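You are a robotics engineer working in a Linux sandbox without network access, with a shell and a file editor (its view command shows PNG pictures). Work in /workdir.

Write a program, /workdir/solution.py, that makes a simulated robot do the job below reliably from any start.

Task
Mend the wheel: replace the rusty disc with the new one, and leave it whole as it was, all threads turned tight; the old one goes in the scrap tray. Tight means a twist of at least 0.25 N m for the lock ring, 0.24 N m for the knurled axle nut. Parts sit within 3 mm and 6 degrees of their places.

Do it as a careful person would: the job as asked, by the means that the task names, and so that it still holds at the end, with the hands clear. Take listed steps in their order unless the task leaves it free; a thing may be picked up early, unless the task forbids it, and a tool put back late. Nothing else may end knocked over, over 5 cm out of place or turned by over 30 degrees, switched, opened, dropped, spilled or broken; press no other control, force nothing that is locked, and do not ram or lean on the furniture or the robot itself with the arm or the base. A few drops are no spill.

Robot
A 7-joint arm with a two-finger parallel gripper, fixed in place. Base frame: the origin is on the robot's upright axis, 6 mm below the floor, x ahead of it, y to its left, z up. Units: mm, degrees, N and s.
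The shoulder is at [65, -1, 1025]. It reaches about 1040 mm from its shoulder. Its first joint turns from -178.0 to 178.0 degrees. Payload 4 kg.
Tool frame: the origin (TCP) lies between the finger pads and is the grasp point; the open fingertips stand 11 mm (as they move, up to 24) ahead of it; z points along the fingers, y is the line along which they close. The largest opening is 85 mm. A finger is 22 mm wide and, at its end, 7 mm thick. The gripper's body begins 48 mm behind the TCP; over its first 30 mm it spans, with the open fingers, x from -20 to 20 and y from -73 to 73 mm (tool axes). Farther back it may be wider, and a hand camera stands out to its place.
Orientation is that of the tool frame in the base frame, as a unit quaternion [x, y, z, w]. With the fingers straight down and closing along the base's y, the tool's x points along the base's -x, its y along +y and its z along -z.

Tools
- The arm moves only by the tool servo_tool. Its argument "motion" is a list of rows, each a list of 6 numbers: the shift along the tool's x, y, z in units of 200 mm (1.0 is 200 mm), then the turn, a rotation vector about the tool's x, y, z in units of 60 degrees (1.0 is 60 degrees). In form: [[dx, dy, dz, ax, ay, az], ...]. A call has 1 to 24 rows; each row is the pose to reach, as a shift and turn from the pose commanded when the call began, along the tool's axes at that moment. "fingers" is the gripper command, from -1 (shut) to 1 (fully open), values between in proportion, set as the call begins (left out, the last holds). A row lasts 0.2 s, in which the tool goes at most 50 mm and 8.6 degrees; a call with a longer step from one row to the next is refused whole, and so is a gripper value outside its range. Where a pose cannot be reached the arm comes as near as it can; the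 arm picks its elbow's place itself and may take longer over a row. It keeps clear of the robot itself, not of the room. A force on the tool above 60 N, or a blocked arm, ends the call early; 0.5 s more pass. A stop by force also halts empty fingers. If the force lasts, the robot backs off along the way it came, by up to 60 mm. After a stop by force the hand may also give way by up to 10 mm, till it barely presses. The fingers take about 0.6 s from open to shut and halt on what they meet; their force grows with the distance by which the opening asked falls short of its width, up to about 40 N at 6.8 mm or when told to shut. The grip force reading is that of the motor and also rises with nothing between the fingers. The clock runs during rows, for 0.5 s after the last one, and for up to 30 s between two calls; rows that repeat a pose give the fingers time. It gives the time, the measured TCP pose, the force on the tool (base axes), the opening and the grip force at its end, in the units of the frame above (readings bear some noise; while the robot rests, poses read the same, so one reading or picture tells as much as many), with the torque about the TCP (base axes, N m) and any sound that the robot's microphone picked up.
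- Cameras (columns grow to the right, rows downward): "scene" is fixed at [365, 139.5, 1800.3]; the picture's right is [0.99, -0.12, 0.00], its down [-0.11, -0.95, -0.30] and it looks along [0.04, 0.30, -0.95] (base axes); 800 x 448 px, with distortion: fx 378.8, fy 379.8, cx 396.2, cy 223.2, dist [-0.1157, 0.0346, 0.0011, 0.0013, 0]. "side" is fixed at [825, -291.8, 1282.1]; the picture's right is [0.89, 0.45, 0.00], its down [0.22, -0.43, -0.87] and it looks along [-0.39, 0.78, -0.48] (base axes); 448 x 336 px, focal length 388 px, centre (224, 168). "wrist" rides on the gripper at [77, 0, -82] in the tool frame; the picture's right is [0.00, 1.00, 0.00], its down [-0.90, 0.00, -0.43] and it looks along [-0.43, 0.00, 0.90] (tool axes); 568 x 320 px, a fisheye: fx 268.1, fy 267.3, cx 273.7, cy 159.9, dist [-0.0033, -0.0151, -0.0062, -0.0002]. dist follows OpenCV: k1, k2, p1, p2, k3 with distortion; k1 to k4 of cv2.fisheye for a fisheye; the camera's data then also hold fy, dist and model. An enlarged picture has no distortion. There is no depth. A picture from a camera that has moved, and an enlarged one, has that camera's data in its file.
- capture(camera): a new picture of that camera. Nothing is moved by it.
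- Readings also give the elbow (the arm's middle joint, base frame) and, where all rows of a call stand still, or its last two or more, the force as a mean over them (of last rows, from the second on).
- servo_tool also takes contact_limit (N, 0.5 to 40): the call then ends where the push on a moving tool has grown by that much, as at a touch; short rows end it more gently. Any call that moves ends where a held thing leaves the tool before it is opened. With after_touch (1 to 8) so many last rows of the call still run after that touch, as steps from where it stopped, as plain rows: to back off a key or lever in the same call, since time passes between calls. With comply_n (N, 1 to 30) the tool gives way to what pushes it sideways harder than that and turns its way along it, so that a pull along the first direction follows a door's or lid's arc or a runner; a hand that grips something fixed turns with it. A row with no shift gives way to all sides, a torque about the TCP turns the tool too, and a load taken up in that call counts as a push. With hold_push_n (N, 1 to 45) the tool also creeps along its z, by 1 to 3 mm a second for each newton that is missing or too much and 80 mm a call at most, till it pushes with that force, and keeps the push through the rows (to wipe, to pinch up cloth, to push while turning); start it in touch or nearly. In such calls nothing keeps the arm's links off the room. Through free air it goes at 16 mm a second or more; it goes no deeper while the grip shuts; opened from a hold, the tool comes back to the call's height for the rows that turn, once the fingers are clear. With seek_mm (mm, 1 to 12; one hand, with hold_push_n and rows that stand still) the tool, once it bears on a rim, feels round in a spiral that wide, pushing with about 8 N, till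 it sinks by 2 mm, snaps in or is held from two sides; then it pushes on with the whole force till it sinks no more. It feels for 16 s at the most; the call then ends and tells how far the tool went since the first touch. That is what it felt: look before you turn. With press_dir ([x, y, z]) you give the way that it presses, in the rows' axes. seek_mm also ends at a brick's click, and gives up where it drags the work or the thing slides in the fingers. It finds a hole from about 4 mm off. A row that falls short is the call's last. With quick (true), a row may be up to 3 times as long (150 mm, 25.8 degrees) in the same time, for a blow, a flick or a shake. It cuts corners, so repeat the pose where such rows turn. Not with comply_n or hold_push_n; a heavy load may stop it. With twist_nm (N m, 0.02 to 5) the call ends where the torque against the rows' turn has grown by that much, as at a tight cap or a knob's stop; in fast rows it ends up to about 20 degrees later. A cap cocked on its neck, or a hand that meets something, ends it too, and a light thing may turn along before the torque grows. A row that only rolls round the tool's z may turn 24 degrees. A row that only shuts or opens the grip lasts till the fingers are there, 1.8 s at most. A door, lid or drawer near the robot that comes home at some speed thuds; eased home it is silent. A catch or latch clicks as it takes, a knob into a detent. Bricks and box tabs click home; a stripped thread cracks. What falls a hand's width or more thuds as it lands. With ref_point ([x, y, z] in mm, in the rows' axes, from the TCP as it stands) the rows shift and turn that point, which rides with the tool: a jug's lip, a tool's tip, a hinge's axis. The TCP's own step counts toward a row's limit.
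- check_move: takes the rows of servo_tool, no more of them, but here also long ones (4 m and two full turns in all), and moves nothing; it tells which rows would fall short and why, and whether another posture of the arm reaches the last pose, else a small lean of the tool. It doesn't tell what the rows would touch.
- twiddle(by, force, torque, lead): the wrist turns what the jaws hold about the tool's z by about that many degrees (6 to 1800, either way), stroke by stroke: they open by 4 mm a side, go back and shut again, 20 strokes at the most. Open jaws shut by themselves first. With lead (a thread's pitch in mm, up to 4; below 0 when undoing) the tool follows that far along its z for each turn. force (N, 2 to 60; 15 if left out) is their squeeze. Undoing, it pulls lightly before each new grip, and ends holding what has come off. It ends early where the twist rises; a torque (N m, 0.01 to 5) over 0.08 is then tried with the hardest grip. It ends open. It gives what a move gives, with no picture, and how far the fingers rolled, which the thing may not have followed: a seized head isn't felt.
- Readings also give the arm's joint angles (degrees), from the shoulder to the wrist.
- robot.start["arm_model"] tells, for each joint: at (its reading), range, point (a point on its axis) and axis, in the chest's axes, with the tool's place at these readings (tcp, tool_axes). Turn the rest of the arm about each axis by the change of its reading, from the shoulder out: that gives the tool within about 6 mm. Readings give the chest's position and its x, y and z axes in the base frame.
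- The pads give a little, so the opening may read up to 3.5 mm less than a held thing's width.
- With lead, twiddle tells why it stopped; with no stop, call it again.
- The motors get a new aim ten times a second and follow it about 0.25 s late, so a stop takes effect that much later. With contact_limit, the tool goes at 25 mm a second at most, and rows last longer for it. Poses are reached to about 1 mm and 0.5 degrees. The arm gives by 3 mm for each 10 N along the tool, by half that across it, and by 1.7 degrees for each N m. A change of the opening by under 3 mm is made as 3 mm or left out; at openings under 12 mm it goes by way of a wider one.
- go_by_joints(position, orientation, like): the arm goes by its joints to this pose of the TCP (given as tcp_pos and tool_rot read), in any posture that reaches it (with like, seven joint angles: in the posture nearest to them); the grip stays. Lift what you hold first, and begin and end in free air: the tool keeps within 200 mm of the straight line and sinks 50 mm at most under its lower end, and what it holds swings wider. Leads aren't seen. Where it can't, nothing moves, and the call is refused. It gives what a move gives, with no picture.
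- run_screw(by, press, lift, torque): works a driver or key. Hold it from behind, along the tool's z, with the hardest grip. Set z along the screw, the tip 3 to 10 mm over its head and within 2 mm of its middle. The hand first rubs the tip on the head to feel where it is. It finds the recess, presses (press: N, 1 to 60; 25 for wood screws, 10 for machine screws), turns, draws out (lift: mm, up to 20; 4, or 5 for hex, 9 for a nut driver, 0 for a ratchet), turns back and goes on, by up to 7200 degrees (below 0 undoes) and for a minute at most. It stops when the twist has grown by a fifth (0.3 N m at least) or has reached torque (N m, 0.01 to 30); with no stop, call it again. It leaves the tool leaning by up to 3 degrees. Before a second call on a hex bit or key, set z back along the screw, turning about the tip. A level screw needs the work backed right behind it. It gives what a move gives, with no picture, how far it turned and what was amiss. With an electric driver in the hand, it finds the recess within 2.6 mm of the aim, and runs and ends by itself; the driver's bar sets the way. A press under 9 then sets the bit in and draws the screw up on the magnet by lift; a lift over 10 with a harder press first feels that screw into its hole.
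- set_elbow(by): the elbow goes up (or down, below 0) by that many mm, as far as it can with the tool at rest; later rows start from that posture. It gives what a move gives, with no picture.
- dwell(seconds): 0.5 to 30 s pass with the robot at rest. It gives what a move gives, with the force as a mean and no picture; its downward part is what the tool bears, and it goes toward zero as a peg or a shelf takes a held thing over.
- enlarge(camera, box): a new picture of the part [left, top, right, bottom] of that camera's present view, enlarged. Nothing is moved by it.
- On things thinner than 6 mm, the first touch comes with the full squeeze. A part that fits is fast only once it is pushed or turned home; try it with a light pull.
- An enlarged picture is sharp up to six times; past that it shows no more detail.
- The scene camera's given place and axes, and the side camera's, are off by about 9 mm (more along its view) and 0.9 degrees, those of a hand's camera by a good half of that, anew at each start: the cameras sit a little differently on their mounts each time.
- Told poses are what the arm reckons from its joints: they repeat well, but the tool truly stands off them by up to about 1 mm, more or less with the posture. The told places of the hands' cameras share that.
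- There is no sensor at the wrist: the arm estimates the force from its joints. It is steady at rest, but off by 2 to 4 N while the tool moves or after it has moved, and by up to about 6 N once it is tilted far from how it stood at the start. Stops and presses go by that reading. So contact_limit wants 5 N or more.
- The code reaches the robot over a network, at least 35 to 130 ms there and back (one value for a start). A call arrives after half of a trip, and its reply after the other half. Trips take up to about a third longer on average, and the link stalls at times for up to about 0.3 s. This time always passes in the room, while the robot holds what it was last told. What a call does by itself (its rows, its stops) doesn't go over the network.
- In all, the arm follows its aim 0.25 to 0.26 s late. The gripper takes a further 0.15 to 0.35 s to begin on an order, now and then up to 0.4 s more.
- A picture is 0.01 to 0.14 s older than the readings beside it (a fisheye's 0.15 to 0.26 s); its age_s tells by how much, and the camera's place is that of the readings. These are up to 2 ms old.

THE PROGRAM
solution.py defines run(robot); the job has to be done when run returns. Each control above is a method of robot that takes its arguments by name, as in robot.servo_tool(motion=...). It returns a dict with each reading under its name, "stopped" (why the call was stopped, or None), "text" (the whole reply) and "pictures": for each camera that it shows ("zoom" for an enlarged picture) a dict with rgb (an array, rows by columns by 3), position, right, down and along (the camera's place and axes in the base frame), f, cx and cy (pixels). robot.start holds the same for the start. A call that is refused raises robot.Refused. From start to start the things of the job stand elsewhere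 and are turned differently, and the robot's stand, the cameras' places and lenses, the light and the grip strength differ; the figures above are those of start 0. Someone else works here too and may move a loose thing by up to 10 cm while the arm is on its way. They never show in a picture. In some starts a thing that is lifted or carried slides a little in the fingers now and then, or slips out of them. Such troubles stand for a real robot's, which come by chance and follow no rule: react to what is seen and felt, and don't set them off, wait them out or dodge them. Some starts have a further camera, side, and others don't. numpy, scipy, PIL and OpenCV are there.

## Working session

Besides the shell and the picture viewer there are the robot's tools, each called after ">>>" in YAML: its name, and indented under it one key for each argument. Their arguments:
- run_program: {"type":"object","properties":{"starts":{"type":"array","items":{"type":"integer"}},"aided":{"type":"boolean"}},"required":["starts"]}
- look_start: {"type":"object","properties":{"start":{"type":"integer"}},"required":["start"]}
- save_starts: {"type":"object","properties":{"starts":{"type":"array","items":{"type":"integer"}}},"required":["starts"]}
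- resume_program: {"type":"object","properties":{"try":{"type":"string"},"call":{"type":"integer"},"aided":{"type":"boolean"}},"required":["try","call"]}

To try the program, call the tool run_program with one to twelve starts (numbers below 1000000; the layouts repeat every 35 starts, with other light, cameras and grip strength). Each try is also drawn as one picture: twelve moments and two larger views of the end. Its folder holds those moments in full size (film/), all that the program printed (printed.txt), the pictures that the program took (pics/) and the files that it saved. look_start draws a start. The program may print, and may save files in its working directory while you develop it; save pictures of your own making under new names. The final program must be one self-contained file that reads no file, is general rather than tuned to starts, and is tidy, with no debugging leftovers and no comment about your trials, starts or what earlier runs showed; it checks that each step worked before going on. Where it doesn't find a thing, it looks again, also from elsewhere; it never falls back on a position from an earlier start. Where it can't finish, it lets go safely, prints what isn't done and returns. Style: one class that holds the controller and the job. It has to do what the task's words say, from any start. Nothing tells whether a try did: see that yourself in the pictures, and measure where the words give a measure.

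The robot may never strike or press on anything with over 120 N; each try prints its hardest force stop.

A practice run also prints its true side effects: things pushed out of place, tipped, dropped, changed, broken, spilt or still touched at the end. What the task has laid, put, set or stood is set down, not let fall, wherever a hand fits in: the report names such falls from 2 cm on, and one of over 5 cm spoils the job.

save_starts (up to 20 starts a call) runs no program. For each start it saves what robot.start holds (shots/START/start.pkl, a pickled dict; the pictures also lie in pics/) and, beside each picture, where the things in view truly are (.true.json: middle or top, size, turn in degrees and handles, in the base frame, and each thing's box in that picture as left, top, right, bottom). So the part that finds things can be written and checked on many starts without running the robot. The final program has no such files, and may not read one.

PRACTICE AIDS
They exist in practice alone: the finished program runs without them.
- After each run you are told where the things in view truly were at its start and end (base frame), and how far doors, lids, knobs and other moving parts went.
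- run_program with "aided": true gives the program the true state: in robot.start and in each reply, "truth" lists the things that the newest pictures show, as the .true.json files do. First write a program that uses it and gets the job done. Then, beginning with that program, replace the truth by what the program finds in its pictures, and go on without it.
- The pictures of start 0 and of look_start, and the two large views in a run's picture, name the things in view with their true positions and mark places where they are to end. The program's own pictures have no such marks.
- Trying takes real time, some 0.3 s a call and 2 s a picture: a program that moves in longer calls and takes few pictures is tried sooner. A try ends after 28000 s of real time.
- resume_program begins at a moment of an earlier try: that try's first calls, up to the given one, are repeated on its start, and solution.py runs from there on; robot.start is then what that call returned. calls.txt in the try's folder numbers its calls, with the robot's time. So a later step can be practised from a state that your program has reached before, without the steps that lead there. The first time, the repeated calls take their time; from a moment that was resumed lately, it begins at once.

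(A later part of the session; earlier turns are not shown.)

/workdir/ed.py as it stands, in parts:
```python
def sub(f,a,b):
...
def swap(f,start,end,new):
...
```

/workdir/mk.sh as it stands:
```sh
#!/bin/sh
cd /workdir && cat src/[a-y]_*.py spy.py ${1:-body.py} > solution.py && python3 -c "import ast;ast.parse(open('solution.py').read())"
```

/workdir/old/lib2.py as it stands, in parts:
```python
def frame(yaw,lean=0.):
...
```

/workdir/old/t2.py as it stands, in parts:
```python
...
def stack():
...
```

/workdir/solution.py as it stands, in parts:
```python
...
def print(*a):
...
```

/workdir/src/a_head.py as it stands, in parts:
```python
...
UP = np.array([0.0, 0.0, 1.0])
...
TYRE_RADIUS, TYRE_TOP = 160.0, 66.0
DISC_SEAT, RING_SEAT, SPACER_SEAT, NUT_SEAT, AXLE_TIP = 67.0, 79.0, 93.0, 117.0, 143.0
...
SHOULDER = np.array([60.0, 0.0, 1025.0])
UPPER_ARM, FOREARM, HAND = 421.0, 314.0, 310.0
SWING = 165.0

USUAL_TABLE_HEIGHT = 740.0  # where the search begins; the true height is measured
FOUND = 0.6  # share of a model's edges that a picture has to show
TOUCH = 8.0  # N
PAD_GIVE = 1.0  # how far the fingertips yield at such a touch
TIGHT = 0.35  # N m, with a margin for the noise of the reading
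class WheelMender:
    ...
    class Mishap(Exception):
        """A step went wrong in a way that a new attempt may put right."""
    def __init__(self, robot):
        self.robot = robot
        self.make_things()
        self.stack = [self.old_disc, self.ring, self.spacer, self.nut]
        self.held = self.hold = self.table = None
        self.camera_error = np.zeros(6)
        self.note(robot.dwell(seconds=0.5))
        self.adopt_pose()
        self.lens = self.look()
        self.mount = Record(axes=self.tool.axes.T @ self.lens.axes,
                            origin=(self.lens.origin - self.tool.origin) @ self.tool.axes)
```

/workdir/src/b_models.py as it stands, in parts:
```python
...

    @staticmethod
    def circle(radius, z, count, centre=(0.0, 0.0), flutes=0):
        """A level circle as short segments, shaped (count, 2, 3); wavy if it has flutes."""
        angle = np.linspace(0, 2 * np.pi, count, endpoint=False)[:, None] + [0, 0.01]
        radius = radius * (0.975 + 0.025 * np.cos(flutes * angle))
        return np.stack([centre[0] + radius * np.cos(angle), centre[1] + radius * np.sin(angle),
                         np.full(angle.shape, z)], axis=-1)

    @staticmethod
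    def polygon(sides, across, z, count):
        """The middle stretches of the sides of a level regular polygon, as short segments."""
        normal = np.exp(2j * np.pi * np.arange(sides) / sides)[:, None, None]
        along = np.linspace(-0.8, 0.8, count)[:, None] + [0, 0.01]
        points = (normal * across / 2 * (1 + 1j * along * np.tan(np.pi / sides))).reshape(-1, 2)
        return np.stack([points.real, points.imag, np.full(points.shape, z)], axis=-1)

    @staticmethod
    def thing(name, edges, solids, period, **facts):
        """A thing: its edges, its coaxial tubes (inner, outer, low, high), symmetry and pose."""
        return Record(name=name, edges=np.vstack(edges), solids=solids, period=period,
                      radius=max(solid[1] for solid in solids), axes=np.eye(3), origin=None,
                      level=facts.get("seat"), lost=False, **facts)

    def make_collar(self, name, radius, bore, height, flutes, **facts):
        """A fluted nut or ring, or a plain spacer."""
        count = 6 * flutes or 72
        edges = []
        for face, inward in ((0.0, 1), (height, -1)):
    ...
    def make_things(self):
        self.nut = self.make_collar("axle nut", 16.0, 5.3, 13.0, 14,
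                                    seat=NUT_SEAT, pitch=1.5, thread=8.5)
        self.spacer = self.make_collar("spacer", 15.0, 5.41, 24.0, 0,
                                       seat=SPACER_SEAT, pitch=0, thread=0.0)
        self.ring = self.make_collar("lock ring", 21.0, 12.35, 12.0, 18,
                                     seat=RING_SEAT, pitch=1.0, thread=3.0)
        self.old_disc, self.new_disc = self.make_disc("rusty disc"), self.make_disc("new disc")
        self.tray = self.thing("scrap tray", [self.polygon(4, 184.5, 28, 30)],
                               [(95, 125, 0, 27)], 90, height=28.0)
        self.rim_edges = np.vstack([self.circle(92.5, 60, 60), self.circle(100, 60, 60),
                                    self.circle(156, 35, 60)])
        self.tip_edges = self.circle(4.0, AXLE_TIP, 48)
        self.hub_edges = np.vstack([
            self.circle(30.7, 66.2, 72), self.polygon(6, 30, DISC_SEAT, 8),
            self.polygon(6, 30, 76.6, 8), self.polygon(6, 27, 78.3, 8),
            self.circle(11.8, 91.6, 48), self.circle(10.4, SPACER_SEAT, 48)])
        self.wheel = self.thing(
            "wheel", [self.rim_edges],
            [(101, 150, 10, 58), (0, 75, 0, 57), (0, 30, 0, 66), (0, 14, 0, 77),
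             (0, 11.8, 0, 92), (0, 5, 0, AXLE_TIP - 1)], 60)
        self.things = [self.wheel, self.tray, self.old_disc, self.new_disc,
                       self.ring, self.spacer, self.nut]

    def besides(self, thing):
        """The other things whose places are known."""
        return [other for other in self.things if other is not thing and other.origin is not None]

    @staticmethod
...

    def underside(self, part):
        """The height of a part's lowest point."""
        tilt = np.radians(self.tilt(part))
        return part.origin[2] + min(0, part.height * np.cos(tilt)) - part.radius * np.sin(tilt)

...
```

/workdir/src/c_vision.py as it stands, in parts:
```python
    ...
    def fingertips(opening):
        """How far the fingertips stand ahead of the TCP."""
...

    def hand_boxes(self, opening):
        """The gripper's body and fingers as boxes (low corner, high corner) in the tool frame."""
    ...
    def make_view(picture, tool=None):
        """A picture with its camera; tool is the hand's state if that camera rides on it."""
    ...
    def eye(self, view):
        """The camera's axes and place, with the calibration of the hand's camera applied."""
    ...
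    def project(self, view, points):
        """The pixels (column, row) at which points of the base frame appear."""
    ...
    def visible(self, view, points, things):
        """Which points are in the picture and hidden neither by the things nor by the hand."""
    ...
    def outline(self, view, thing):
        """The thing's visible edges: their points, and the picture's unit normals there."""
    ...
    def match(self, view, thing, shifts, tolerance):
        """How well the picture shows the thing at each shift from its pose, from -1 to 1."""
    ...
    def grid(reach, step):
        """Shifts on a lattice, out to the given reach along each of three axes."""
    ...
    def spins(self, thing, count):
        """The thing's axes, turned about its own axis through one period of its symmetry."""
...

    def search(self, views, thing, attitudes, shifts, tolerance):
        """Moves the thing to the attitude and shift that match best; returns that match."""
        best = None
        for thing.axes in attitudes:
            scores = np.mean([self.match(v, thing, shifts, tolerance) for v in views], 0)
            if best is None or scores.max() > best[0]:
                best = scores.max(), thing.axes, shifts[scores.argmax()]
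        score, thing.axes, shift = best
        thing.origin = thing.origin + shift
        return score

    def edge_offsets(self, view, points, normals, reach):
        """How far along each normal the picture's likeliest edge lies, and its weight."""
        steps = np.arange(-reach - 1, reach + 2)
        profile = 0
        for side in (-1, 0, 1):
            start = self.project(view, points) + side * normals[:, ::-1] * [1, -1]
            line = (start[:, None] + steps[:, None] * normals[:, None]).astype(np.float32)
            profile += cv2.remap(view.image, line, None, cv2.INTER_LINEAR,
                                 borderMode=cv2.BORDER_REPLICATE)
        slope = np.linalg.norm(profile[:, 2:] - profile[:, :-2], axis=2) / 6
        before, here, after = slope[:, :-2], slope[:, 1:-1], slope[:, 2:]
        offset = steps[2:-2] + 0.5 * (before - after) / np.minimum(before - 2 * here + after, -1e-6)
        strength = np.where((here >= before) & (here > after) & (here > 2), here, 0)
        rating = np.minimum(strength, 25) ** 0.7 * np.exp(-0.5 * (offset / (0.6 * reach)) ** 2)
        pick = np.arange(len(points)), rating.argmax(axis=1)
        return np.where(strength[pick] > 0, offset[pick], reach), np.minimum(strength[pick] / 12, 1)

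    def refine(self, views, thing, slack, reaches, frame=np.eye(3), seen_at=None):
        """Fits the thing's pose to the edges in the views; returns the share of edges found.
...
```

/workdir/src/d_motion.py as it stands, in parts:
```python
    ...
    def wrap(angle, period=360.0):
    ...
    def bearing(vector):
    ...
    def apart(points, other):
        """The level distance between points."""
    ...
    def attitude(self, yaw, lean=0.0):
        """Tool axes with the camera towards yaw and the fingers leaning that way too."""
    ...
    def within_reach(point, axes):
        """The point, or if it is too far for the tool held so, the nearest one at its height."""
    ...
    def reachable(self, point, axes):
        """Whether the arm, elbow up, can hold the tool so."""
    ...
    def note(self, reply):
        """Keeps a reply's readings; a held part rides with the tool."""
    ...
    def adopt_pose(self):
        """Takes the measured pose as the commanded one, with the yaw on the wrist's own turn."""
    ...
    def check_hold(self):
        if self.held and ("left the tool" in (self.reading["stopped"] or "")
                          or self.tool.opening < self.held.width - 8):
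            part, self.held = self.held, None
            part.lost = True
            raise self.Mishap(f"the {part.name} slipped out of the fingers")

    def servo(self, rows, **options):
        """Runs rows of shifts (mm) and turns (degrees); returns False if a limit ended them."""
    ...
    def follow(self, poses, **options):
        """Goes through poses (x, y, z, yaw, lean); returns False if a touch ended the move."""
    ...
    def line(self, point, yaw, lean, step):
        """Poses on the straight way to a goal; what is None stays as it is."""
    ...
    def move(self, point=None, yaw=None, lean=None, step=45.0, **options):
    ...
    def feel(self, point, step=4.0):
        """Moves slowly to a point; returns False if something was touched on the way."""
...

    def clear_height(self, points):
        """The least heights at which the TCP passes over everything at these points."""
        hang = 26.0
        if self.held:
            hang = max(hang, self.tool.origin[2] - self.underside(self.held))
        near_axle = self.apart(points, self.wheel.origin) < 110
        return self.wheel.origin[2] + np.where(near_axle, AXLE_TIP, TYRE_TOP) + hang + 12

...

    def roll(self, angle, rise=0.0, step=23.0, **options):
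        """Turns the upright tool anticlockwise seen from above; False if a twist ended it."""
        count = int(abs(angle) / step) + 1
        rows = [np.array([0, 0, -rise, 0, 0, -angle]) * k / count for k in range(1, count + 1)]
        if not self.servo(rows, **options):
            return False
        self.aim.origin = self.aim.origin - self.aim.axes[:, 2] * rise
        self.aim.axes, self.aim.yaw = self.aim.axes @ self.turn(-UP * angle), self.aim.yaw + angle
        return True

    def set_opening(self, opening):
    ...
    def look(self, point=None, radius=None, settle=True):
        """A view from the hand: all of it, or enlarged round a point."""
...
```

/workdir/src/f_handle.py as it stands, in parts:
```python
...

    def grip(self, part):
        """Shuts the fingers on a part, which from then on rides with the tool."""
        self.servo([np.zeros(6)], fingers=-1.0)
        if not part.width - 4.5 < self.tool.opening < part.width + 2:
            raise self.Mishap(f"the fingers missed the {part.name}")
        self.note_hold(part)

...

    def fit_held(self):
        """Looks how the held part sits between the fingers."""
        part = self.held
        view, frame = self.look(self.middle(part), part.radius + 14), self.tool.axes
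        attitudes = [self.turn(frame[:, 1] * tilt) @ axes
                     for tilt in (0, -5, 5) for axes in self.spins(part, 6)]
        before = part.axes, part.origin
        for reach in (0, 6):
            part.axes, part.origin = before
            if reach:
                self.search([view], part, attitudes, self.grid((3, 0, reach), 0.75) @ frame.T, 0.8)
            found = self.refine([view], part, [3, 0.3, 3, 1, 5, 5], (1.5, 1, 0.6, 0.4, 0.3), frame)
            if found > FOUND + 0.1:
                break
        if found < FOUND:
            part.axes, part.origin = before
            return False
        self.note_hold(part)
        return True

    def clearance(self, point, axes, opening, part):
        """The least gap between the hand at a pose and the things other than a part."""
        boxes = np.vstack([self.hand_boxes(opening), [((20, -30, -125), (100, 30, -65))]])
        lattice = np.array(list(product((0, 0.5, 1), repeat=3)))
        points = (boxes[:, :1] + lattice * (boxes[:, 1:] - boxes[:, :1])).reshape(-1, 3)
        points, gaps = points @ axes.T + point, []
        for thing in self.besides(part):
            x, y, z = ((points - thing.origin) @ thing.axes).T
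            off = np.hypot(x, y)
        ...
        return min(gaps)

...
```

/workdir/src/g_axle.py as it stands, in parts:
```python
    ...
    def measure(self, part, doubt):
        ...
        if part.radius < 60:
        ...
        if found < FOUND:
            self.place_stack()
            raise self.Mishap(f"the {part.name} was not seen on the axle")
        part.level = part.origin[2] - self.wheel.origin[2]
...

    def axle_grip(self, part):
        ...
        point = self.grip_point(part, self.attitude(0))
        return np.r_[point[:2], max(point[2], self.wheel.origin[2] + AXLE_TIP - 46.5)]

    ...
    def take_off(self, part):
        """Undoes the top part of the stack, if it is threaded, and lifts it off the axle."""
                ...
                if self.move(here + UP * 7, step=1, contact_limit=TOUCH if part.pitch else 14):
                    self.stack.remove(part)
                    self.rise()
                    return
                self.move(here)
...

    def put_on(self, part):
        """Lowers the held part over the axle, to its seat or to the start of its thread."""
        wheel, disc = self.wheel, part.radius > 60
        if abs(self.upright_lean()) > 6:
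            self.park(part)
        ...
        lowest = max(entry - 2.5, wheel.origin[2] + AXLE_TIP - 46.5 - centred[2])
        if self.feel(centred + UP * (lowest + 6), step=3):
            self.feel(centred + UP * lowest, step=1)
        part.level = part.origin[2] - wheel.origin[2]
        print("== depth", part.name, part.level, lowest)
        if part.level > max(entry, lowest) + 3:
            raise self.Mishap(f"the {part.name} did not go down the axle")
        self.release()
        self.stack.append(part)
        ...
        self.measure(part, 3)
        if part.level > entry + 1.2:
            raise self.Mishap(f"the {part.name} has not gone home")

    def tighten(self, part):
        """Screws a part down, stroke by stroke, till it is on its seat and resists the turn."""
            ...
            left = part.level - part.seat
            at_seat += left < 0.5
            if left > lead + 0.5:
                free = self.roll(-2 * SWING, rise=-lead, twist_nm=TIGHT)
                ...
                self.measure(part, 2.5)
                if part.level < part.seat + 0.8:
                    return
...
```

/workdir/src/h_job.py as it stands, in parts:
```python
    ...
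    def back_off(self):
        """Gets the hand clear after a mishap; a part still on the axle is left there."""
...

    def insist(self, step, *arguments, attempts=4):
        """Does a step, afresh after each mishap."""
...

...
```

```bash
cd /workdir; python3 - <<'E'
from ed import *
sub('a_head.py','PAD_GIVE = 1.0','PAD_GIVE = 0.6')
sub('a_head.py','SWING = 165.0\n','SWING = 165.0\nLEANS = (-30, 60)  # how far the hand can lean close above the table\nPALM = 46.5  # how far the axle may reach in behind the TCP\n')
sub('a_head.py','        self.camera_error = np.zeros(6)\n','        self.camera_error = np.zeros(6)\n        self.failed_grips = []\n')
sub('b_models.py','(0, 5, 0, AXLE_TIP - 1)], 60)','(0, 5, 0, AXLE_TIP - 1)], 60, height=AXLE_TIP)')
sub('b_models.py','''    def besides(self''','''    def sketch(self, part):
        """A part drawn with plain circles, which look the same however it is spun."""
        edges = [self.circle(radius, z, 40) for inner, outer, low, high in part.solids
                 for radius in (inner, outer) for z in (low, high)]
        return self.thing(part.name, edges, part.solids, 0, height=part.height)

    def besides(self''')
sub('b_models.py','return [other for other in self.things if other is not thing and other.origin is not None]','''return [other for other in self.things
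                if other is not thing and other.origin is not None and not other.lost]''')
swap('c_vision.py','    def search(self','    def edge_offsets','''    def tumbles(self, limit):
        """Axes that tilt every way, evenly spread from upright to the limit."""
        k = np.arange(80)
        tilt = np.degrees(np.arccos(1 - k / k[-1] * (1 - np.cos(np.radians(limit)))))
        return self.turn(np.c_[np.cos(2.4 * k), np.sin(2.4 * k), 0 * k] * tilt[:, None])

    def search(self, view, thing, attitudes, shifts, tolerance):
        """Moves the thing to the attitude and shift that match best; returns that match."""
        middle, best = self.middle(thing), None
        for axes in attitudes:
            thing.axes, thing.origin = axes, middle - axes[:, 2] * thing.height / 2
            scores = self.match(view, thing, shifts, tolerance)
            if best is None or scores.max() > best[0]:
                best = scores.max(), axes, thing.origin + shifts[scores.argmax()]
        score, thing.axes, thing.origin = best
        return score

''')
swap('d_motion.py','    def clear_height','    def roll','''    def clear_height(self, points, lean=0.0):
        """The least heights at which the TCP passes over everything at these points."""
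        hang, girth = 26.0, self.tool.opening / 2 + 58 + 2 * max(abs(lean), abs(self.aim.lean))
        if self.held:
            hang = max(hang, self.tool.origin[2] - self.underside(self.held))
            girth = max(girth, self.held.radius + 28)
        near_axle = self.apart(points, self.wheel.origin) < girth
        return self.wheel.origin[2] + np.where(near_axle, AXLE_TIP, TYRE_TOP) + hang + 12

    def pace(self):
        """The length of a row's step: parts are carried gently."""
        return 14.0 if self.held else 28.0

    def rise(self):
        height = self.clear_height(self.aim.origin)
        if self.aim.origin[2] < height - 4:
            self.move(self.within_reach(np.r_[self.aim.origin[:2], height], self.aim.axes),
                      step=self.pace())

    def travel(self, point, yaw, lean=0.0):
        """Goes to a point, or as far over it as is clear, passing over the wheel and its axle."""
        self.rise()
        step = self.pace()
        point = np.r_[point[:2], max(point[2], self.clear_height(point, lean))]
        poses = self.line(self.within_reach(point, self.attitude(yaw, lean)), yaw, lean, step)
        need = self.clear_height(poses[:, :3], lean)
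        need[0], need[-1] = max(need[0], self.aim.origin[2] - step), point[2]
        rows_apart = np.abs(np.subtract.outer(*[np.arange(len(poses))] * 2))
        poses[:, 2] = np.minimum((need - step * rows_apart).max(axis=1),
                                 self.aim.origin[2] + 34 * (rows_apart[0] + 1))
        for pose in poses:
            pose[:3] = self.within_reach(pose[:3], self.attitude(*pose[3:]))
        self.follow(poses)

''')
E
cat > src/e_find.py <<'E'

    # ---------------------------------------------------------------- finding

    def scan(self, view, thing, centre, reach, step, attitudes):
        """The likeliest poses of a level thing round a centre, as (axes, origin), best first."""
        tile = step * (2 * round(50 / step) + 1)
        shifts = self.grid((tile / 2, tile / 2, 0), step)
        before, hits, best = (thing.axes, thing.origin), [], []
        for middle in centre + self.grid((reach + tile / 2, reach + tile / 2, 0), tile):
            thing.origin, thing.axes = middle, attitudes[0]
            if 300 < self.apart(middle, SHOULDER) < 1000 and self.shown(view, thing) > 0.2:
                score = self.search(view, thing, attitudes, shifts, step)
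                hits.append((score * self.shown(view, thing) ** 0.5, thing.axes, thing.origin))
        thing.axes, thing.origin = before
        for _, axes, origin in sorted(hits, key=lambda hit: -hit[0]):
            if all(self.apart(origin, other) > thing.radius for _, other in best):
                best.append((axes, origin))
        return best

    def shown(self, view, thing):
        """The share of a thing's edges that are in view."""
        return len(self.outline(view, thing)[0]) / len(thing.edges)

    def fit_level(self, view, thing, reach, lift=1.0):
        """Fits a level thing within reach of its pose; lift is the doubt about its height."""
        thing.axes = self.turn(UP * self.bearing(thing.axes[:, 0]))
        slack = [5, 5, lift, 1e-3, 1e-3, 5]
        if thing.radius < 60:
            self.search(view, thing, [thing.axes], self.grid((reach, reach, 0), 2), 2)
            self.search(view, thing, self.spins(thing, 6), self.grid((2, 2, lift), 0.5), 0.7)
            return self.refine([view], thing, slack, (0.6, 0.4, 0.3, 0.2))
        if reach:
            self.search(view, thing, self.spins(thing, 10), self.grid((reach, reach, 0), 3), 3)
        self.refine([view], thing, slack, (5, 4, 3, 2) if reach else (2, 1))
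        self.search(view, thing, self.spins(thing, 40), np.zeros((1, 3)), 1.5)
        return self.refine([view], thing, slack, (2, 1, 0.6, 0.4))

    def fit_sketch(self, view, part, point):
        """The rough pose of a part that is seen near a point, at any tilt, and its match."""
        sketch = self.sketch(part)
        sketch.origin = point - UP * part.height / 2
        ray = point - self.eye(view)[1]
        shifts = self.grid((8, 8, 0), 2) + ray * np.array([-0.08, 0, 0.08])[:, None, None]
        attitudes = self.tumbles(90 if part.radius < 60 else 40)
        return sketch, self.search(view, sketch, attitudes, shifts.reshape(-1, 3), 2.5)

    def fit_tumbled(self, view, part, point):
        """Fits a part that may lie at any tilt; returns the share of its edges found."""
        sketch, _ = self.fit_sketch(view, part, point)
        self.refine([view], sketch, [10] * 6, (4, 3, 2, 2, 1, 1))
        part.axes, part.origin = sketch.axes, sketch.origin
        self.search(view, part, self.spins(part, 40), np.zeros((1, 3)), 1)
        return self.refine([view], part, [5] * 6, (1.5, 1, 0.6, 0.4, 0.3))

    def place_stack(self):
        for part in self.stack:
            part.origin = self.wheel.origin + UP * part.level

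    def fit_wheel(self, view, reach, lift=0.4):
        """Fits the wheel's pose, by its disc or its bare hub; keeps the old pose if that fails."""
        wheel, before = self.wheel, (self.wheel.axes, self.wheel.origin)
        marks = self.stack[0].edges + UP * DISC_SEAT if self.stack else self.hub_edges
        for span in (0, reach):
            wheel.axes, wheel.origin = before
            if span:
                for part in self.stack:
                    part.origin = None
                wheel.edges = self.rim_edges
                self.search(view, wheel, [wheel.axes], self.grid((span, span, 0), 4), 4)
            self.place_stack()
            wheel.edges = np.vstack([marks, self.tip_edges])
            found = self.fit_level(view, wheel, 9 if span else 0, lift)
            if found > FOUND + 0.1:
                break
        if found < FOUND:
            wheel.axes, wheel.origin = before
        elif self.table:
            wheel.origin[2] = before[1][2]
        self.place_stack()
        return found >= FOUND

    def spot_wheel(self, view):
        """Looks for the wheel all over a view."""
        wheel, before = self.wheel, self.wheel.origin
        wheel.edges = self.rim_edges
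        for part in self.stack:
            part.origin = None
        centre = np.r_[SHOULDER[:2], before[2]]
        for wheel.axes, wheel.origin in self.scan(view, wheel, centre, 900, 5, [np.eye(3)])[:2]:
            close = self.look(wheel.origin + UP * DISC_SEAT, 120, settle=False)
            if self.fit_wheel(close, 20, 0.4 if self.table else 12):
                return True
        wheel.origin = before
        return False

    def spot_tray(self, view):
        """Looks for the tray round its last place; three of its sides have to show."""
        tray, before = self.tray, self.tray.origin
        centre = np.r_[before[:2], self.wheel.origin[2]]
        for tray.axes, tray.origin in self.scan(view, tray, centre, 200, 4, self.spins(tray, 12))[:2]:
            if self.fit_level(view, tray, 9, 0.3) * self.shown(view, tray) > 0.68:
                return True
        tray.origin = before
        return False

    def top_view(self, view, cells):
        """The picture's colours at the cells of a square lattice."""
        side = round(np.sqrt(len(cells)))
        pixels = self.project(view, cells).astype(np.float32).reshape(side, side, 2)
        return cv2.remap(view.image, pixels, None, cv2.INTER_LINEAR, borderMode=cv2.BORDER_REPLICATE)

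    def blobs(self, view):
        """Where patches as big as a collar or a boss stand out, the clearest first."""
        cells = self.wheel.origin + self.grid((660, 660, 0), 3)
        image = cv2.GaussianBlur(self.top_view(view, cells), (0, 0), 4)
        xx, yy, xy = (cv2.Sobel(image, -1, *order) for order in ((2, 0), (0, 2), (1, 1)))
        bulge = (xx * yy - xy ** 2).sum(axis=2)
        peaks = np.flatnonzero(bulge == cv2.dilate(bulge, np.ones((9, 9), np.uint8)))
        points = cells[peaks[np.argsort(-bulge.ravel()[peaks])]]
        rays = self.eye(view)[1] - points
        high, low = (points + rays * height / rays[:, 2:] for height in (72, 10))
        points = np.where(self.apart(high, self.wheel.origin)[:, None] < 150, high, low)
        return points[self.visible(view, points, [])]

    def spot_part(self, view, part):
        """Looks for a part all over a view, and closely at each likely place."""
        others = [self.middle(other) for other in self.besides(part)
                  if other not in (self.wheel, self.tray, *self.stack)]
        likely = []
        for point in self.blobs(view)[:16]:
            if all(np.linalg.norm(point - other) > 20 for other in others):
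                sketch, score = self.fit_sketch(view, part, point)
                likely.append((score, self.middle(sketch)))
        likely.sort(key=lambda hit: -hit[0])
        print("== likely", [(round(s, 2), p.round()) for s, p in likely[:4]])
        return any(self.confirm(part, point) for score, point in likely[:3] if score > 0.3)

    def confirm(self, part, point):
        """Looks closely whether a part lies at a point, and how."""
        before = part.axes, part.origin
        view = self.look(point, part.radius + 25, settle=False)
        found = self.fit_tumbled(view, part, point)
        print("== confirm", part.name, round(found, 2), self.middle(part), round(self.tilt(part)), round(self.underside(part) - self.wheel.origin[2], 1), round(self.shown(view, part), 2))
        if found > FOUND + 0.05 and self.underside(part) > self.wheel.origin[2] - 12:
            return True
        part.axes, part.origin = before
        return False

    def overviews(self, point):
        """Wide views from high up: round a point first, then round the wheel and to its sides."""
        wheel = self.wheel.origin
        sides = [SHOULDER + self.turn(UP * turn) @ (wheel - SHOULDER) for turn in (35, -35)]
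        if not self.held:
            self.rise()
            self.set_opening(85)
        for centre, turn in product((point, wheel, *sides), (0, 120, -120)):
            self.travel(np.r_[centre[:2], wheel[2] + 210], self.heading(centre) + turn)
            yield self.look()

    def locate(self, thing):
        """Finds a thing that is not where it was."""
        wheel, near = self.wheel, thing.origin
        for view in self.overviews(near):
            if thing is wheel:
                found = self.spot_wheel(view)
            elif thing is self.tray:
                found = self.spot_tray(view)
            else:
                entry = wheel.origin + UP * (thing.seat + thing.thread + thing.height / 2)
                found = (self.apart(near, wheel.origin) < 40 and self.confirm(thing, entry)
                         or self.spot_part(view, thing))
                if found and np.linalg.norm(self.middle(thing) - entry) < 5 + thing.thread:
                    thing.level = thing.origin[2] - wheel.origin[2]
                    self.stack.append(thing)
            if found:
                thing.lost = False
                return
        raise self.Mishap(f"the {thing.name} was not found")

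    def find_wheel(self):
        """Finds the wheel anywhere: the scene camera says where to look first."""
        wheel = self.wheel
        centre = np.r_[SHOULDER[:2], USUAL_TABLE_HEIGHT]
        for heading in (None, None, 45, 0, -45, -90, 90, 135):
            wheel.edges, wheel.origin = self.rim_edges, centre
            if heading is None:
                scene = self.make_view(self.robot.capture(camera="scene")["pictures"]["scene"])
                hits = self.scan(scene, wheel, centre, 900, 6, [np.eye(3)])
                if not hits:
                    continue
                heading = self.heading(hits[0][1])
            self.swing_to(heading, centre[2] + 320)
            if self.spot_wheel(self.look()):
                return
        wheel.origin = None
        raise self.Mishap("the wheel was not found")

    def swing_to(self, heading, height):
        """Brings the hand close in and high up, elbow up, to look out in a direction."""
        self.move(np.r_[self.aim.origin[:2], max(self.aim.origin[2], height - 100)])
        point = np.r_[(SHOULDER + 440 * self.turn(UP * heading)[:, 0])[:2], height]
        axes = Rotation.from_matrix(self.attitude(heading + 110))
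        self.note(self.robot.go_by_joints(position=point.tolist(),
                                          orientation=axes.as_quat().tolist(),
                                          like=[heading, 20, 0, 85, 0, 75, 110]))
        self.adopt_pose()

    def calibrate(self):
        """Finds the error of the camera's mount from views all round the axle, and the wheel's
        height by a touch on the axle's tip. Returns wide views of the table."""
        wheel, views, seen_at, wide = self.wheel, [], [], []
        heading = self.heading(wheel.origin)
        stations = [(turn, (0, 0, -210)) for turn in (110, 0, -110)]
        stations += [(-45, (-70, 70, -180)), (45, (-70, -70, -180))]
        stations += [(turn, (0, 0, -158)) for turn in range(150, -151, -60)]
        for turn, offset in stations:
            point = wheel.origin + self.attitude(heading + turn) @ offset
            if self.apart(point, self.aim.origin) > 20:
                self.travel(point, heading + turn)
            self.move(point, heading + turn)
            view = self.look(wheel.origin + UP * 80, 85)
            if not self.fit_wheel(view, 30, 5):
                raise self.Mishap("the wheel was lost from view")
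            views.append(view)
            seen_at.append(wheel.origin)
            wheel.origin = np.mean(seen_at, axis=0)
            if offset[2] < -200:
                wide.append(self.look(settle=False))
        self.place_stack()
        found = self.refine(views, wheel, [20, 20, 20, 0.1, 0.1, 5], (2, 2, 2, 1, 1, 0.6, 0.4),
                            seen_at=np.array(seen_at))
        if found < FOUND:
            self.camera_error = np.zeros(6)
            raise self.Mishap("the views of the wheel do not agree")
        self.move(wheel.origin + UP * (AXLE_TIP + 45), heading - 90)
        self.set_opening(0)
        if self.feel(wheel.origin + UP * (AXLE_TIP + 8), step=2.0):
            raise self.Mishap("the axle was not where it was seen")
        error = self.tool.origin[2] + PAD_GIVE - self.fingertips(0) - AXLE_TIP - wheel.origin[2]
        print("== cal", found, error, self.camera_error, wheel.origin)
        self.camera_error[:3] += error * UP @ views[0].axes
        wheel.origin = wheel.origin + error * UP
        self.place_stack()
        self.rise()
        return wide

    def map_table(self, views):
        """Marks where the views show bare table, the room at each place, and what stands behind."""
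        cells = self.wheel.origin + self.grid((600, 600, 0), 5)
        open_ground = np.ones(len(cells), bool)
        for thing in self.besides(None):
            open_ground &= self.apart(cells, thing.origin) > thing.radius + 25
        round_wheel = self.apart(cells, self.wheel.origin) < 2 * TYRE_RADIUS
        votes = np.zeros(len(cells))
        for view in views:
            seen = open_ground & self.visible(view, cells, self.besides(None))
            colour = np.log(self.top_view(view, cells)).reshape(-1, 3)
            colour -= np.median(colour[seen & round_wheel], axis=0)
            shade = colour.mean(axis=1)
            plain = (np.abs(shade) < 0.17) & (np.abs(colour - shade[:, None]).max(axis=1) < 0.05)
            votes += seen * np.where(plain, 1.0, -0.9)
        foreign = (votes < 0).astype(np.uint8).reshape(round(np.sqrt(len(cells))), -1)
        foreign = cv2.morphologyEx(foreign, cv2.MORPH_OPEN, np.ones((3, 3), np.uint8))
        room = 5 * cv2.distanceTransform(1 - foreign, cv2.DIST_L2, 5).ravel()
        behind = self.apart(cells, SHOULDER) > self.apart(self.wheel.origin, SHOULDER) + 100
        self.table = Record(cells=cells[votes > 0], room=room[votes > 0],
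                            tall=cells[behind & (room == 5)])

    def free_spot(self, part):
        """A bare place on the table, in reach and near the part, with room for the fingers."""
        cells = self.table.cells
        margin = np.minimum(self.table.room - part.radius - 20, 685 - self.apart(cells, SHOULDER))
        for other in self.besides(part):
            margin = np.minimum(margin, self.apart(cells, other.origin) - other.radius
                                - max(part.radius + 20, 65))
        merit = (np.minimum(self.table.room, 130) + 10 * np.minimum(margin, 0)
                 - 0.3 * self.apart(cells, part.origin))
        if margin[merit.argmax()] < -20:
            raise self.Mishap(f"there is no room for the {part.name}")
        return cells[merit.argmax()].copy()

    def survey(self):
        """Finds the wheel, the tray, the new disc and the room on the table."""
        self.find_wheel()
        views, centre = self.calibrate(), self.wheel.origin
        hits = self.scan(views[1], self.tray, centre, 480, 5, self.spins(self.tray, 9))
        self.tray.origin, self.new_disc.origin = hits[0][1] if hits else centre, centre + [50, 0, 0]
        self.tray.lost = self.new_disc.lost = True
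        self.locate(self.new_disc)
        self.locate(self.tray)
        self.map_table(views)
E
python3 - <<'E'
from ed import *
for f in ('f_handle.py','g_axle.py'):
    s=open('src/'+f).read().replace('self.search([view]','self.search(view').replace('AXLE_TIP - 46.5','AXLE_TIP - PALM'); open('src/'+f,'w').write(s)
swap('f_handle.py','    def clearance',None,'''    def clearance(self, point, axes, part):
        """The least gap between the hand at a pose and everything other than a part."""
        boxes = np.vstack([self.hand_boxes(part.width + 14),
                           [((20, -30, -125), (100, 30, -65)), ((-45, -45, -HAND), (45, 45, -110))]])
        lattice = self.grid((2, 2, 2), 1) / 4 + 0.5
        points = (boxes[:, :1] + lattice * (boxes[:, 1:] - boxes[:, :1])).reshape(-1, 3)
        points, gaps = points @ axes.T + point, []
        for thing in self.besides(part):
            x, y, z = ((points - thing.origin) @ thing.axes).T
            off = np.hypot(x, y)
            gaps += [np.max([inner - off, off - outer, low - z, z - high], axis=0).min()
                     for inner, outer, low, high in thing.solids]
        spine = point + np.array([[55, 0, -95], [0, 0, -100], [0, 0, -200], [0, 0, -HAND]]) @ axes.T
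        behind = self.apart(self.table.tall[:, None], spine).min(initial=np.inf)
        return min(*gaps, behind / 3)

    def choose_pose(self, part, options):
        """Of the options (cost, TCP, yaw, lean), the one in reach that suits best."""
        best = None
        for cost, point, yaw, lean in sorted(options, key=lambda option: option[0]):
            if best and cost > best[0]:
                break
            axes, heading = self.attitude(yaw, lean), self.heading(point)
            turn = self.wrap(yaw - heading)
            above = np.r_[point[:2], max(point[2], self.clear_height(point, lean))]
            if abs(turn) < SWING and self.reachable(point, axes) and self.reachable(above, axes):
                squeeze = max(0, 25 - self.clearance(point, axes, part))
                cost += 0.02 * abs(turn) + 0.12 * squeeze ** 2
                if best is None or cost < best[0]:
                    best = cost, point, heading + turn, lean
        if best is None:
            raise self.Mishap(f"the place of the {part.name} is out of reach")
        print("== pose", np.round(best[0], 1), best[1], round(best[2]), round(best[3]))
        return best[1:]

    def grip_point(self, part, axes):
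        """The TCP at which the fingers, held so, take as much of a part as they can."""
        x, y, z = part.axes[:, 2] @ axes
        tip = self.fingertips(self.span(part, axes))
        if -z < 0.69:
            return self.middle(part) - axes[:, 2] * (tip - 6)
        corner = np.clip(-19 * x, -8, 8)
        height = part.grip_from + 2 + (11 - abs(corner)) * abs(x)
        return part.origin + part.axes[:, 2] * height - axes @ [corner, 0, tip]

    def grip_options(self, part):
        """The ways to grip a part as it lies; the sooner it can stand upright, the cheaper."""
        first = self.bearing(part.axes[:, 2]) if self.tilt(part) > 6 else self.heading(part.origin)
        for turn, lean in product(range(0, 360, 15), range(LEANS[0], LEANS[1] + 1, 5)):
            axes = self.attitude(first + turn, lean)
            x, y, z = part.axes[:, 2] @ axes
            upright = np.degrees(np.arctan2(x, -z))
            cost = 0.3 * abs(lean) + 25 * sum(np.trace(axes.T @ failed) > 2.7
                                              for failed in self.failed_grips)
            if abs(y) < 0.27 and (part.radius < 60 or abs(upright) < 46):
                cost += (30 * (abs(upright) > 6) + 0.2 * abs(upright) + 100 * abs(y)
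                         + 0.5 * abs(upright - np.clip(upright, *LEANS)))
            elif abs(y) > 0.94:
                cost += 100
            else:
                continue
            yield cost, self.grip_point(part, axes), first + turn, lean

    def look_again(self, part):
        """Fits a loose part afresh where it was."""
        before, middle = (part.axes, part.origin), self.middle(part)
        view = self.look(middle, part.radius + 25)
        found = 0
        if self.tilt(part) < 8 and abs(part.origin[2] - self.wheel.origin[2]) < 3:
            part.origin = np.r_[part.origin[:2], self.wheel.origin[2]]
            found = self.fit_level(view, part, 9)
        if found < FOUND + 0.15:
            found = self.fit_tumbled(view, part, middle)
            if part.axes[:, 2] @ before[0][:, 2] < 0:
                self.turn_over(part)
        print("== again", part.name, round(found, 2), self.middle(part) - middle, round(self.tilt(part)), round(self.underside(part) - self.wheel.origin[2], 1))
        if found < FOUND:
            part.axes, part.origin = before
            part.lost = True
            raise self.Mishap(f"the {part.name} is not where it was")

    def pick_up(self, part):
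        """Takes a part from where it lies."""
        self.set_opening(85)
        for _ in range(2):
            point, yaw, lean = self.choose_pose(part, self.grip_options(part))
            axes, before = self.attitude(yaw, lean), part.axes[:, 2]
            self.travel(point, yaw, lean)
            self.look_again(part)
            if part.axes[:, 2] @ before > 0.995:
                break
        self.set_opening(self.span(part, axes) + 14)
        point = self.grip_point(part, axes)
        self.move(np.r_[point[:2], self.aim.origin[2]])
        if self.feel(point + UP * 24, step=5):
            self.look_again(part)
            point = self.grip_point(part, axes)
            self.move(np.r_[point[:2], self.aim.origin[2]])
            if not self.feel(point, step=3):
                self.move(self.aim.origin + UP)
        self.failed_grips.append(axes)
        if self.aim.origin[2] > point[2] + 5:
            raise self.Mishap(f"the fingers met something on their way to the {part.name}")
        self.grip(part)
        if not self.move(self.aim.origin + UP * 15, step=3, contact_limit=14):
            self.release()
            raise self.Mishap(f"the {part.name} is stuck")
        self.rise()
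        self.failed_grips = []

    def set_down(self, part, spot):
        """Lowers the held part at a spot, as upright as can be, lets go and looks at it."""
        upright, heading, options = self.upright_lean(), self.heading(spot), []
        middle = self.hold.origin + self.hold.axes[:, 2] * part.height / 2
        for turn, more in product(range(-150, 151, 15), range(-15, 31, 3)):
            lean = np.clip(upright + more, *LEANS)
            point = spot + UP * part.height / 2 - self.attitude(heading + turn, lean) @ middle
            options.append((3 * abs(more), point, heading + turn, lean))
        point, yaw, lean = self.choose_pose(part, options)
        self.travel(point, yaw, lean)
        if self.feel(np.r_[point[:2], self.aim.origin[2] + spot[2] + 12 - self.underside(part)], 5):
            self.feel(point - UP * 4, step=1.5)
        gap = self.underside(part) - spot[2]
        print("== gap", part.name, round(gap, 1))
        if gap > 11:
            return False
        self.move(self.aim.origin + UP * 0.7)
        self.release()
        part.origin = part.origin - UP * max(gap, 0)
        self.move(self.aim.origin + UP * 45, step=25)
        self.look_again(part)
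        return True

    def park(self, part):
        """Stands the held part on the table; one that is left on its side is taken again."""
        for _ in range(4):
            spot = self.free_spot(part)
            if not self.set_down(part, spot):
                self.table.room[self.apart(self.table.cells, spot) < 70] = 0
            elif self.tilt(part) < 10:
                return
            else:
                self.pick_up(part)
        raise self.Mishap(f"the {part.name} could not be stood on the table")

    def scrap(self, part):
        """Lays the held disc in the tray."""
        tray = self.tray
        if self.set_down(part, tray.origin + UP * 4):
            self.locate(tray)
            x, y, z = (part.origin - tray.origin) @ tray.axes
            print("== in tray", x, y, z, self.tilt(part))
            if max(abs(x), abs(y)) < 25 and z < 10 and self.tilt(part) < 6:
                return
        tray.lost = True
        raise self.Mishap(f"the {part.name} is not in the tray")
''')
swap('f_handle.py','    def grip(self','    def fit_held','''    @staticmethod
    def span(part, axes):
        """A part's size between fingers that are held so."""
        return part.height if abs(part.axes[:, 2] @ axes[:, 1]) > 0.7 else part.width

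    def grip(self, part):
        """Shuts the fingers on a part, which from then on rides with the tool."""
        self.servo([np.zeros(6)], fingers=-1.0)
        if not -4.5 < self.tool.opening - self.span(part, self.tool.axes) < 2:
            raise self.Mishap(f"the fingers missed the {part.name}")
        self.note_hold(part)

    def note_hold(self, part):
        self.held = part
        self.hold = Record(axes=self.tool.axes.T @ part.axes, width=self.tool.opening,
                           origin=(part.origin - self.tool.origin) @ self.tool.axes)

    def release(self):
        self.held = None
        self.set_opening(self.hold.width + 14)

    def upright_lean(self):
        """The lean of the tool at which the held part stands upright, if there is one."""
        x, y, z = self.hold.axes[:, 2]
        return np.degrees(np.arctan2(x, -z)) if abs(y) < 0.7 else 0.0

''')
sub('d_motion.py','self.tool.opening < self.held.width - 8','self.tool.opening < self.hold.width - 7')
sub('b_models.py','''    def underside(self''','''    @staticmethod
    def turn_over(part):
        """Swaps the faces of a part's model; it fills the same space as before."""
        part.origin = part.origin + part.axes[:, 2] * part.height
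        part.axes = part.axes * [1, -1, -1]

    def underside(self''')
sub('f_handle.py','''        attitudes = [self.turn(frame[:, 1] * tilt) @ axes''','''        part.origin = part.origin - frame[:, 1] * self.hold.origin[1]
        attitudes = [self.turn(frame[:, 1] * tilt) @ axes''')
sub('f_handle.py','''        if found < FOUND:
            part.axes, part.origin = before
            return False''','''        print("== held", round(found, 2))
        if found < FOUND:
            part.axes, part.origin = before
            return False''')
sub('g_axle.py','''            self.place_stack()
            raise self.Mishap(f"the {part.name} was not seen on the axle")''','''            self.stack.remove(part)
            part.lost = True
            raise self.Mishap(f"the {part.name} was not seen on the axle")''')
sub('g_axle.py','''        if abs(self.upright_lean()) > 6:''','''        if -self.hold.axes[2, 2] < np.cos(np.radians(7)):''')
sub('g_axle.py','''        if self.feel(centred + UP * (lowest + 6), step=3):
            self.feel(centred + UP * lowest, step=1)
        part.level = part.origin[2] - wheel.origin[2]
        print("== depth", part.name, part.level, lowest)
        if part.level > max(entry, lowest) + 3:
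            raise self.Mishap(f"the {part.name} did not go down the axle")
''','''        self.feel(centred + UP * (lowest + 9), step=3)
        for wriggles_left in (2, 1, 0):
            self.feel(centred + UP * lowest, step=1.5)
            print("== depth", part.name, round(part.origin[2] - wheel.origin[2], 1), round(lowest, 1))
            if part.origin[2] - wheel.origin[2] < max(entry + 2.5, lowest + 1.5):
                break
            if not wriggles_left:
                raise self.Mishap(f"the {part.name} did not go down the axle")
            self.wriggle(3.0 * disc)
''')
sub('g_axle.py','''    def put_on(self''','''    def wriggle(self, twist):
        """Eases the held part over an edge: a light push, in small circles and twists."""
        aim, phase = self.aim, np.linspace(0, np.pi, 21)[1:]
        circles = 1.2 * np.sin(phase) * np.exp(5j * phase)
        self.follow(np.r_[aim.origin, aim.yaw, aim.lean] + np.c_[
            circles.real, circles.imag, -1.5 - phase / 2, twist * np.sin(2 * phase), 0 * phase])

    def put_on(self''')
swap('h_job.py','    def insist',None,'''    def insist(self, step, *arguments, attempts=8):
        """Does a step, afresh after each mishap; whatever was lost is looked for first."""
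        for left in reversed(range(attempts)):
            try:
                if left < attempts - 1:
                    self.back_off()
                for thing in self.things:
                    if thing.lost and self.table:
                        self.locate(thing)
                return step(*arguments)
            except self.Mishap as mishap:
                if not left:
                    raise
                print(f"Trying again: {mishap}.")

    def fetch(self, part):
        if part in self.stack:
            self.take_off(part)
        elif not self.held:
            self.pick_up(part)

    def remove(self, part, put_away):
        self.fetch(part)
        put_away(part)

    def refit(self, part):
        if part not in self.stack or part.level > part.seat + part.thread + 1.5:
            self.fetch(part)
            self.put_on(part)
        if part.pitch:
            self.tighten(part)

    def mend(self):
        self.insist(self.survey, attempts=3)
        for part in (self.nut, self.spacer, self.ring):
            self.insist(self.remove, part, self.park)
        self.insist(self.remove, self.old_disc, self.scrap)
        for part in (self.new_disc, self.ring, self.spacer, self.nut):
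            self.insist(self.refit, part)
        self.rise()
''')
sub('g_axle.py','if part.level > entry + 1.2:','if part.level > entry + 1.5:')
sub('g_axle.py','at_seat += left < 0.5','at_seat += left < 1')
sub('g_axle.py','if left > lead + 0.5:','if left > lead + 0.9:')
sub('g_axle.py','if part.level < part.seat + 0.8:','if part.level < part.seat + 1.2:')
E
./mk.sh; python3 -m pyflakes solution.py 2>&1 | head
```

```text
python3.13: No module named pyflakes
```

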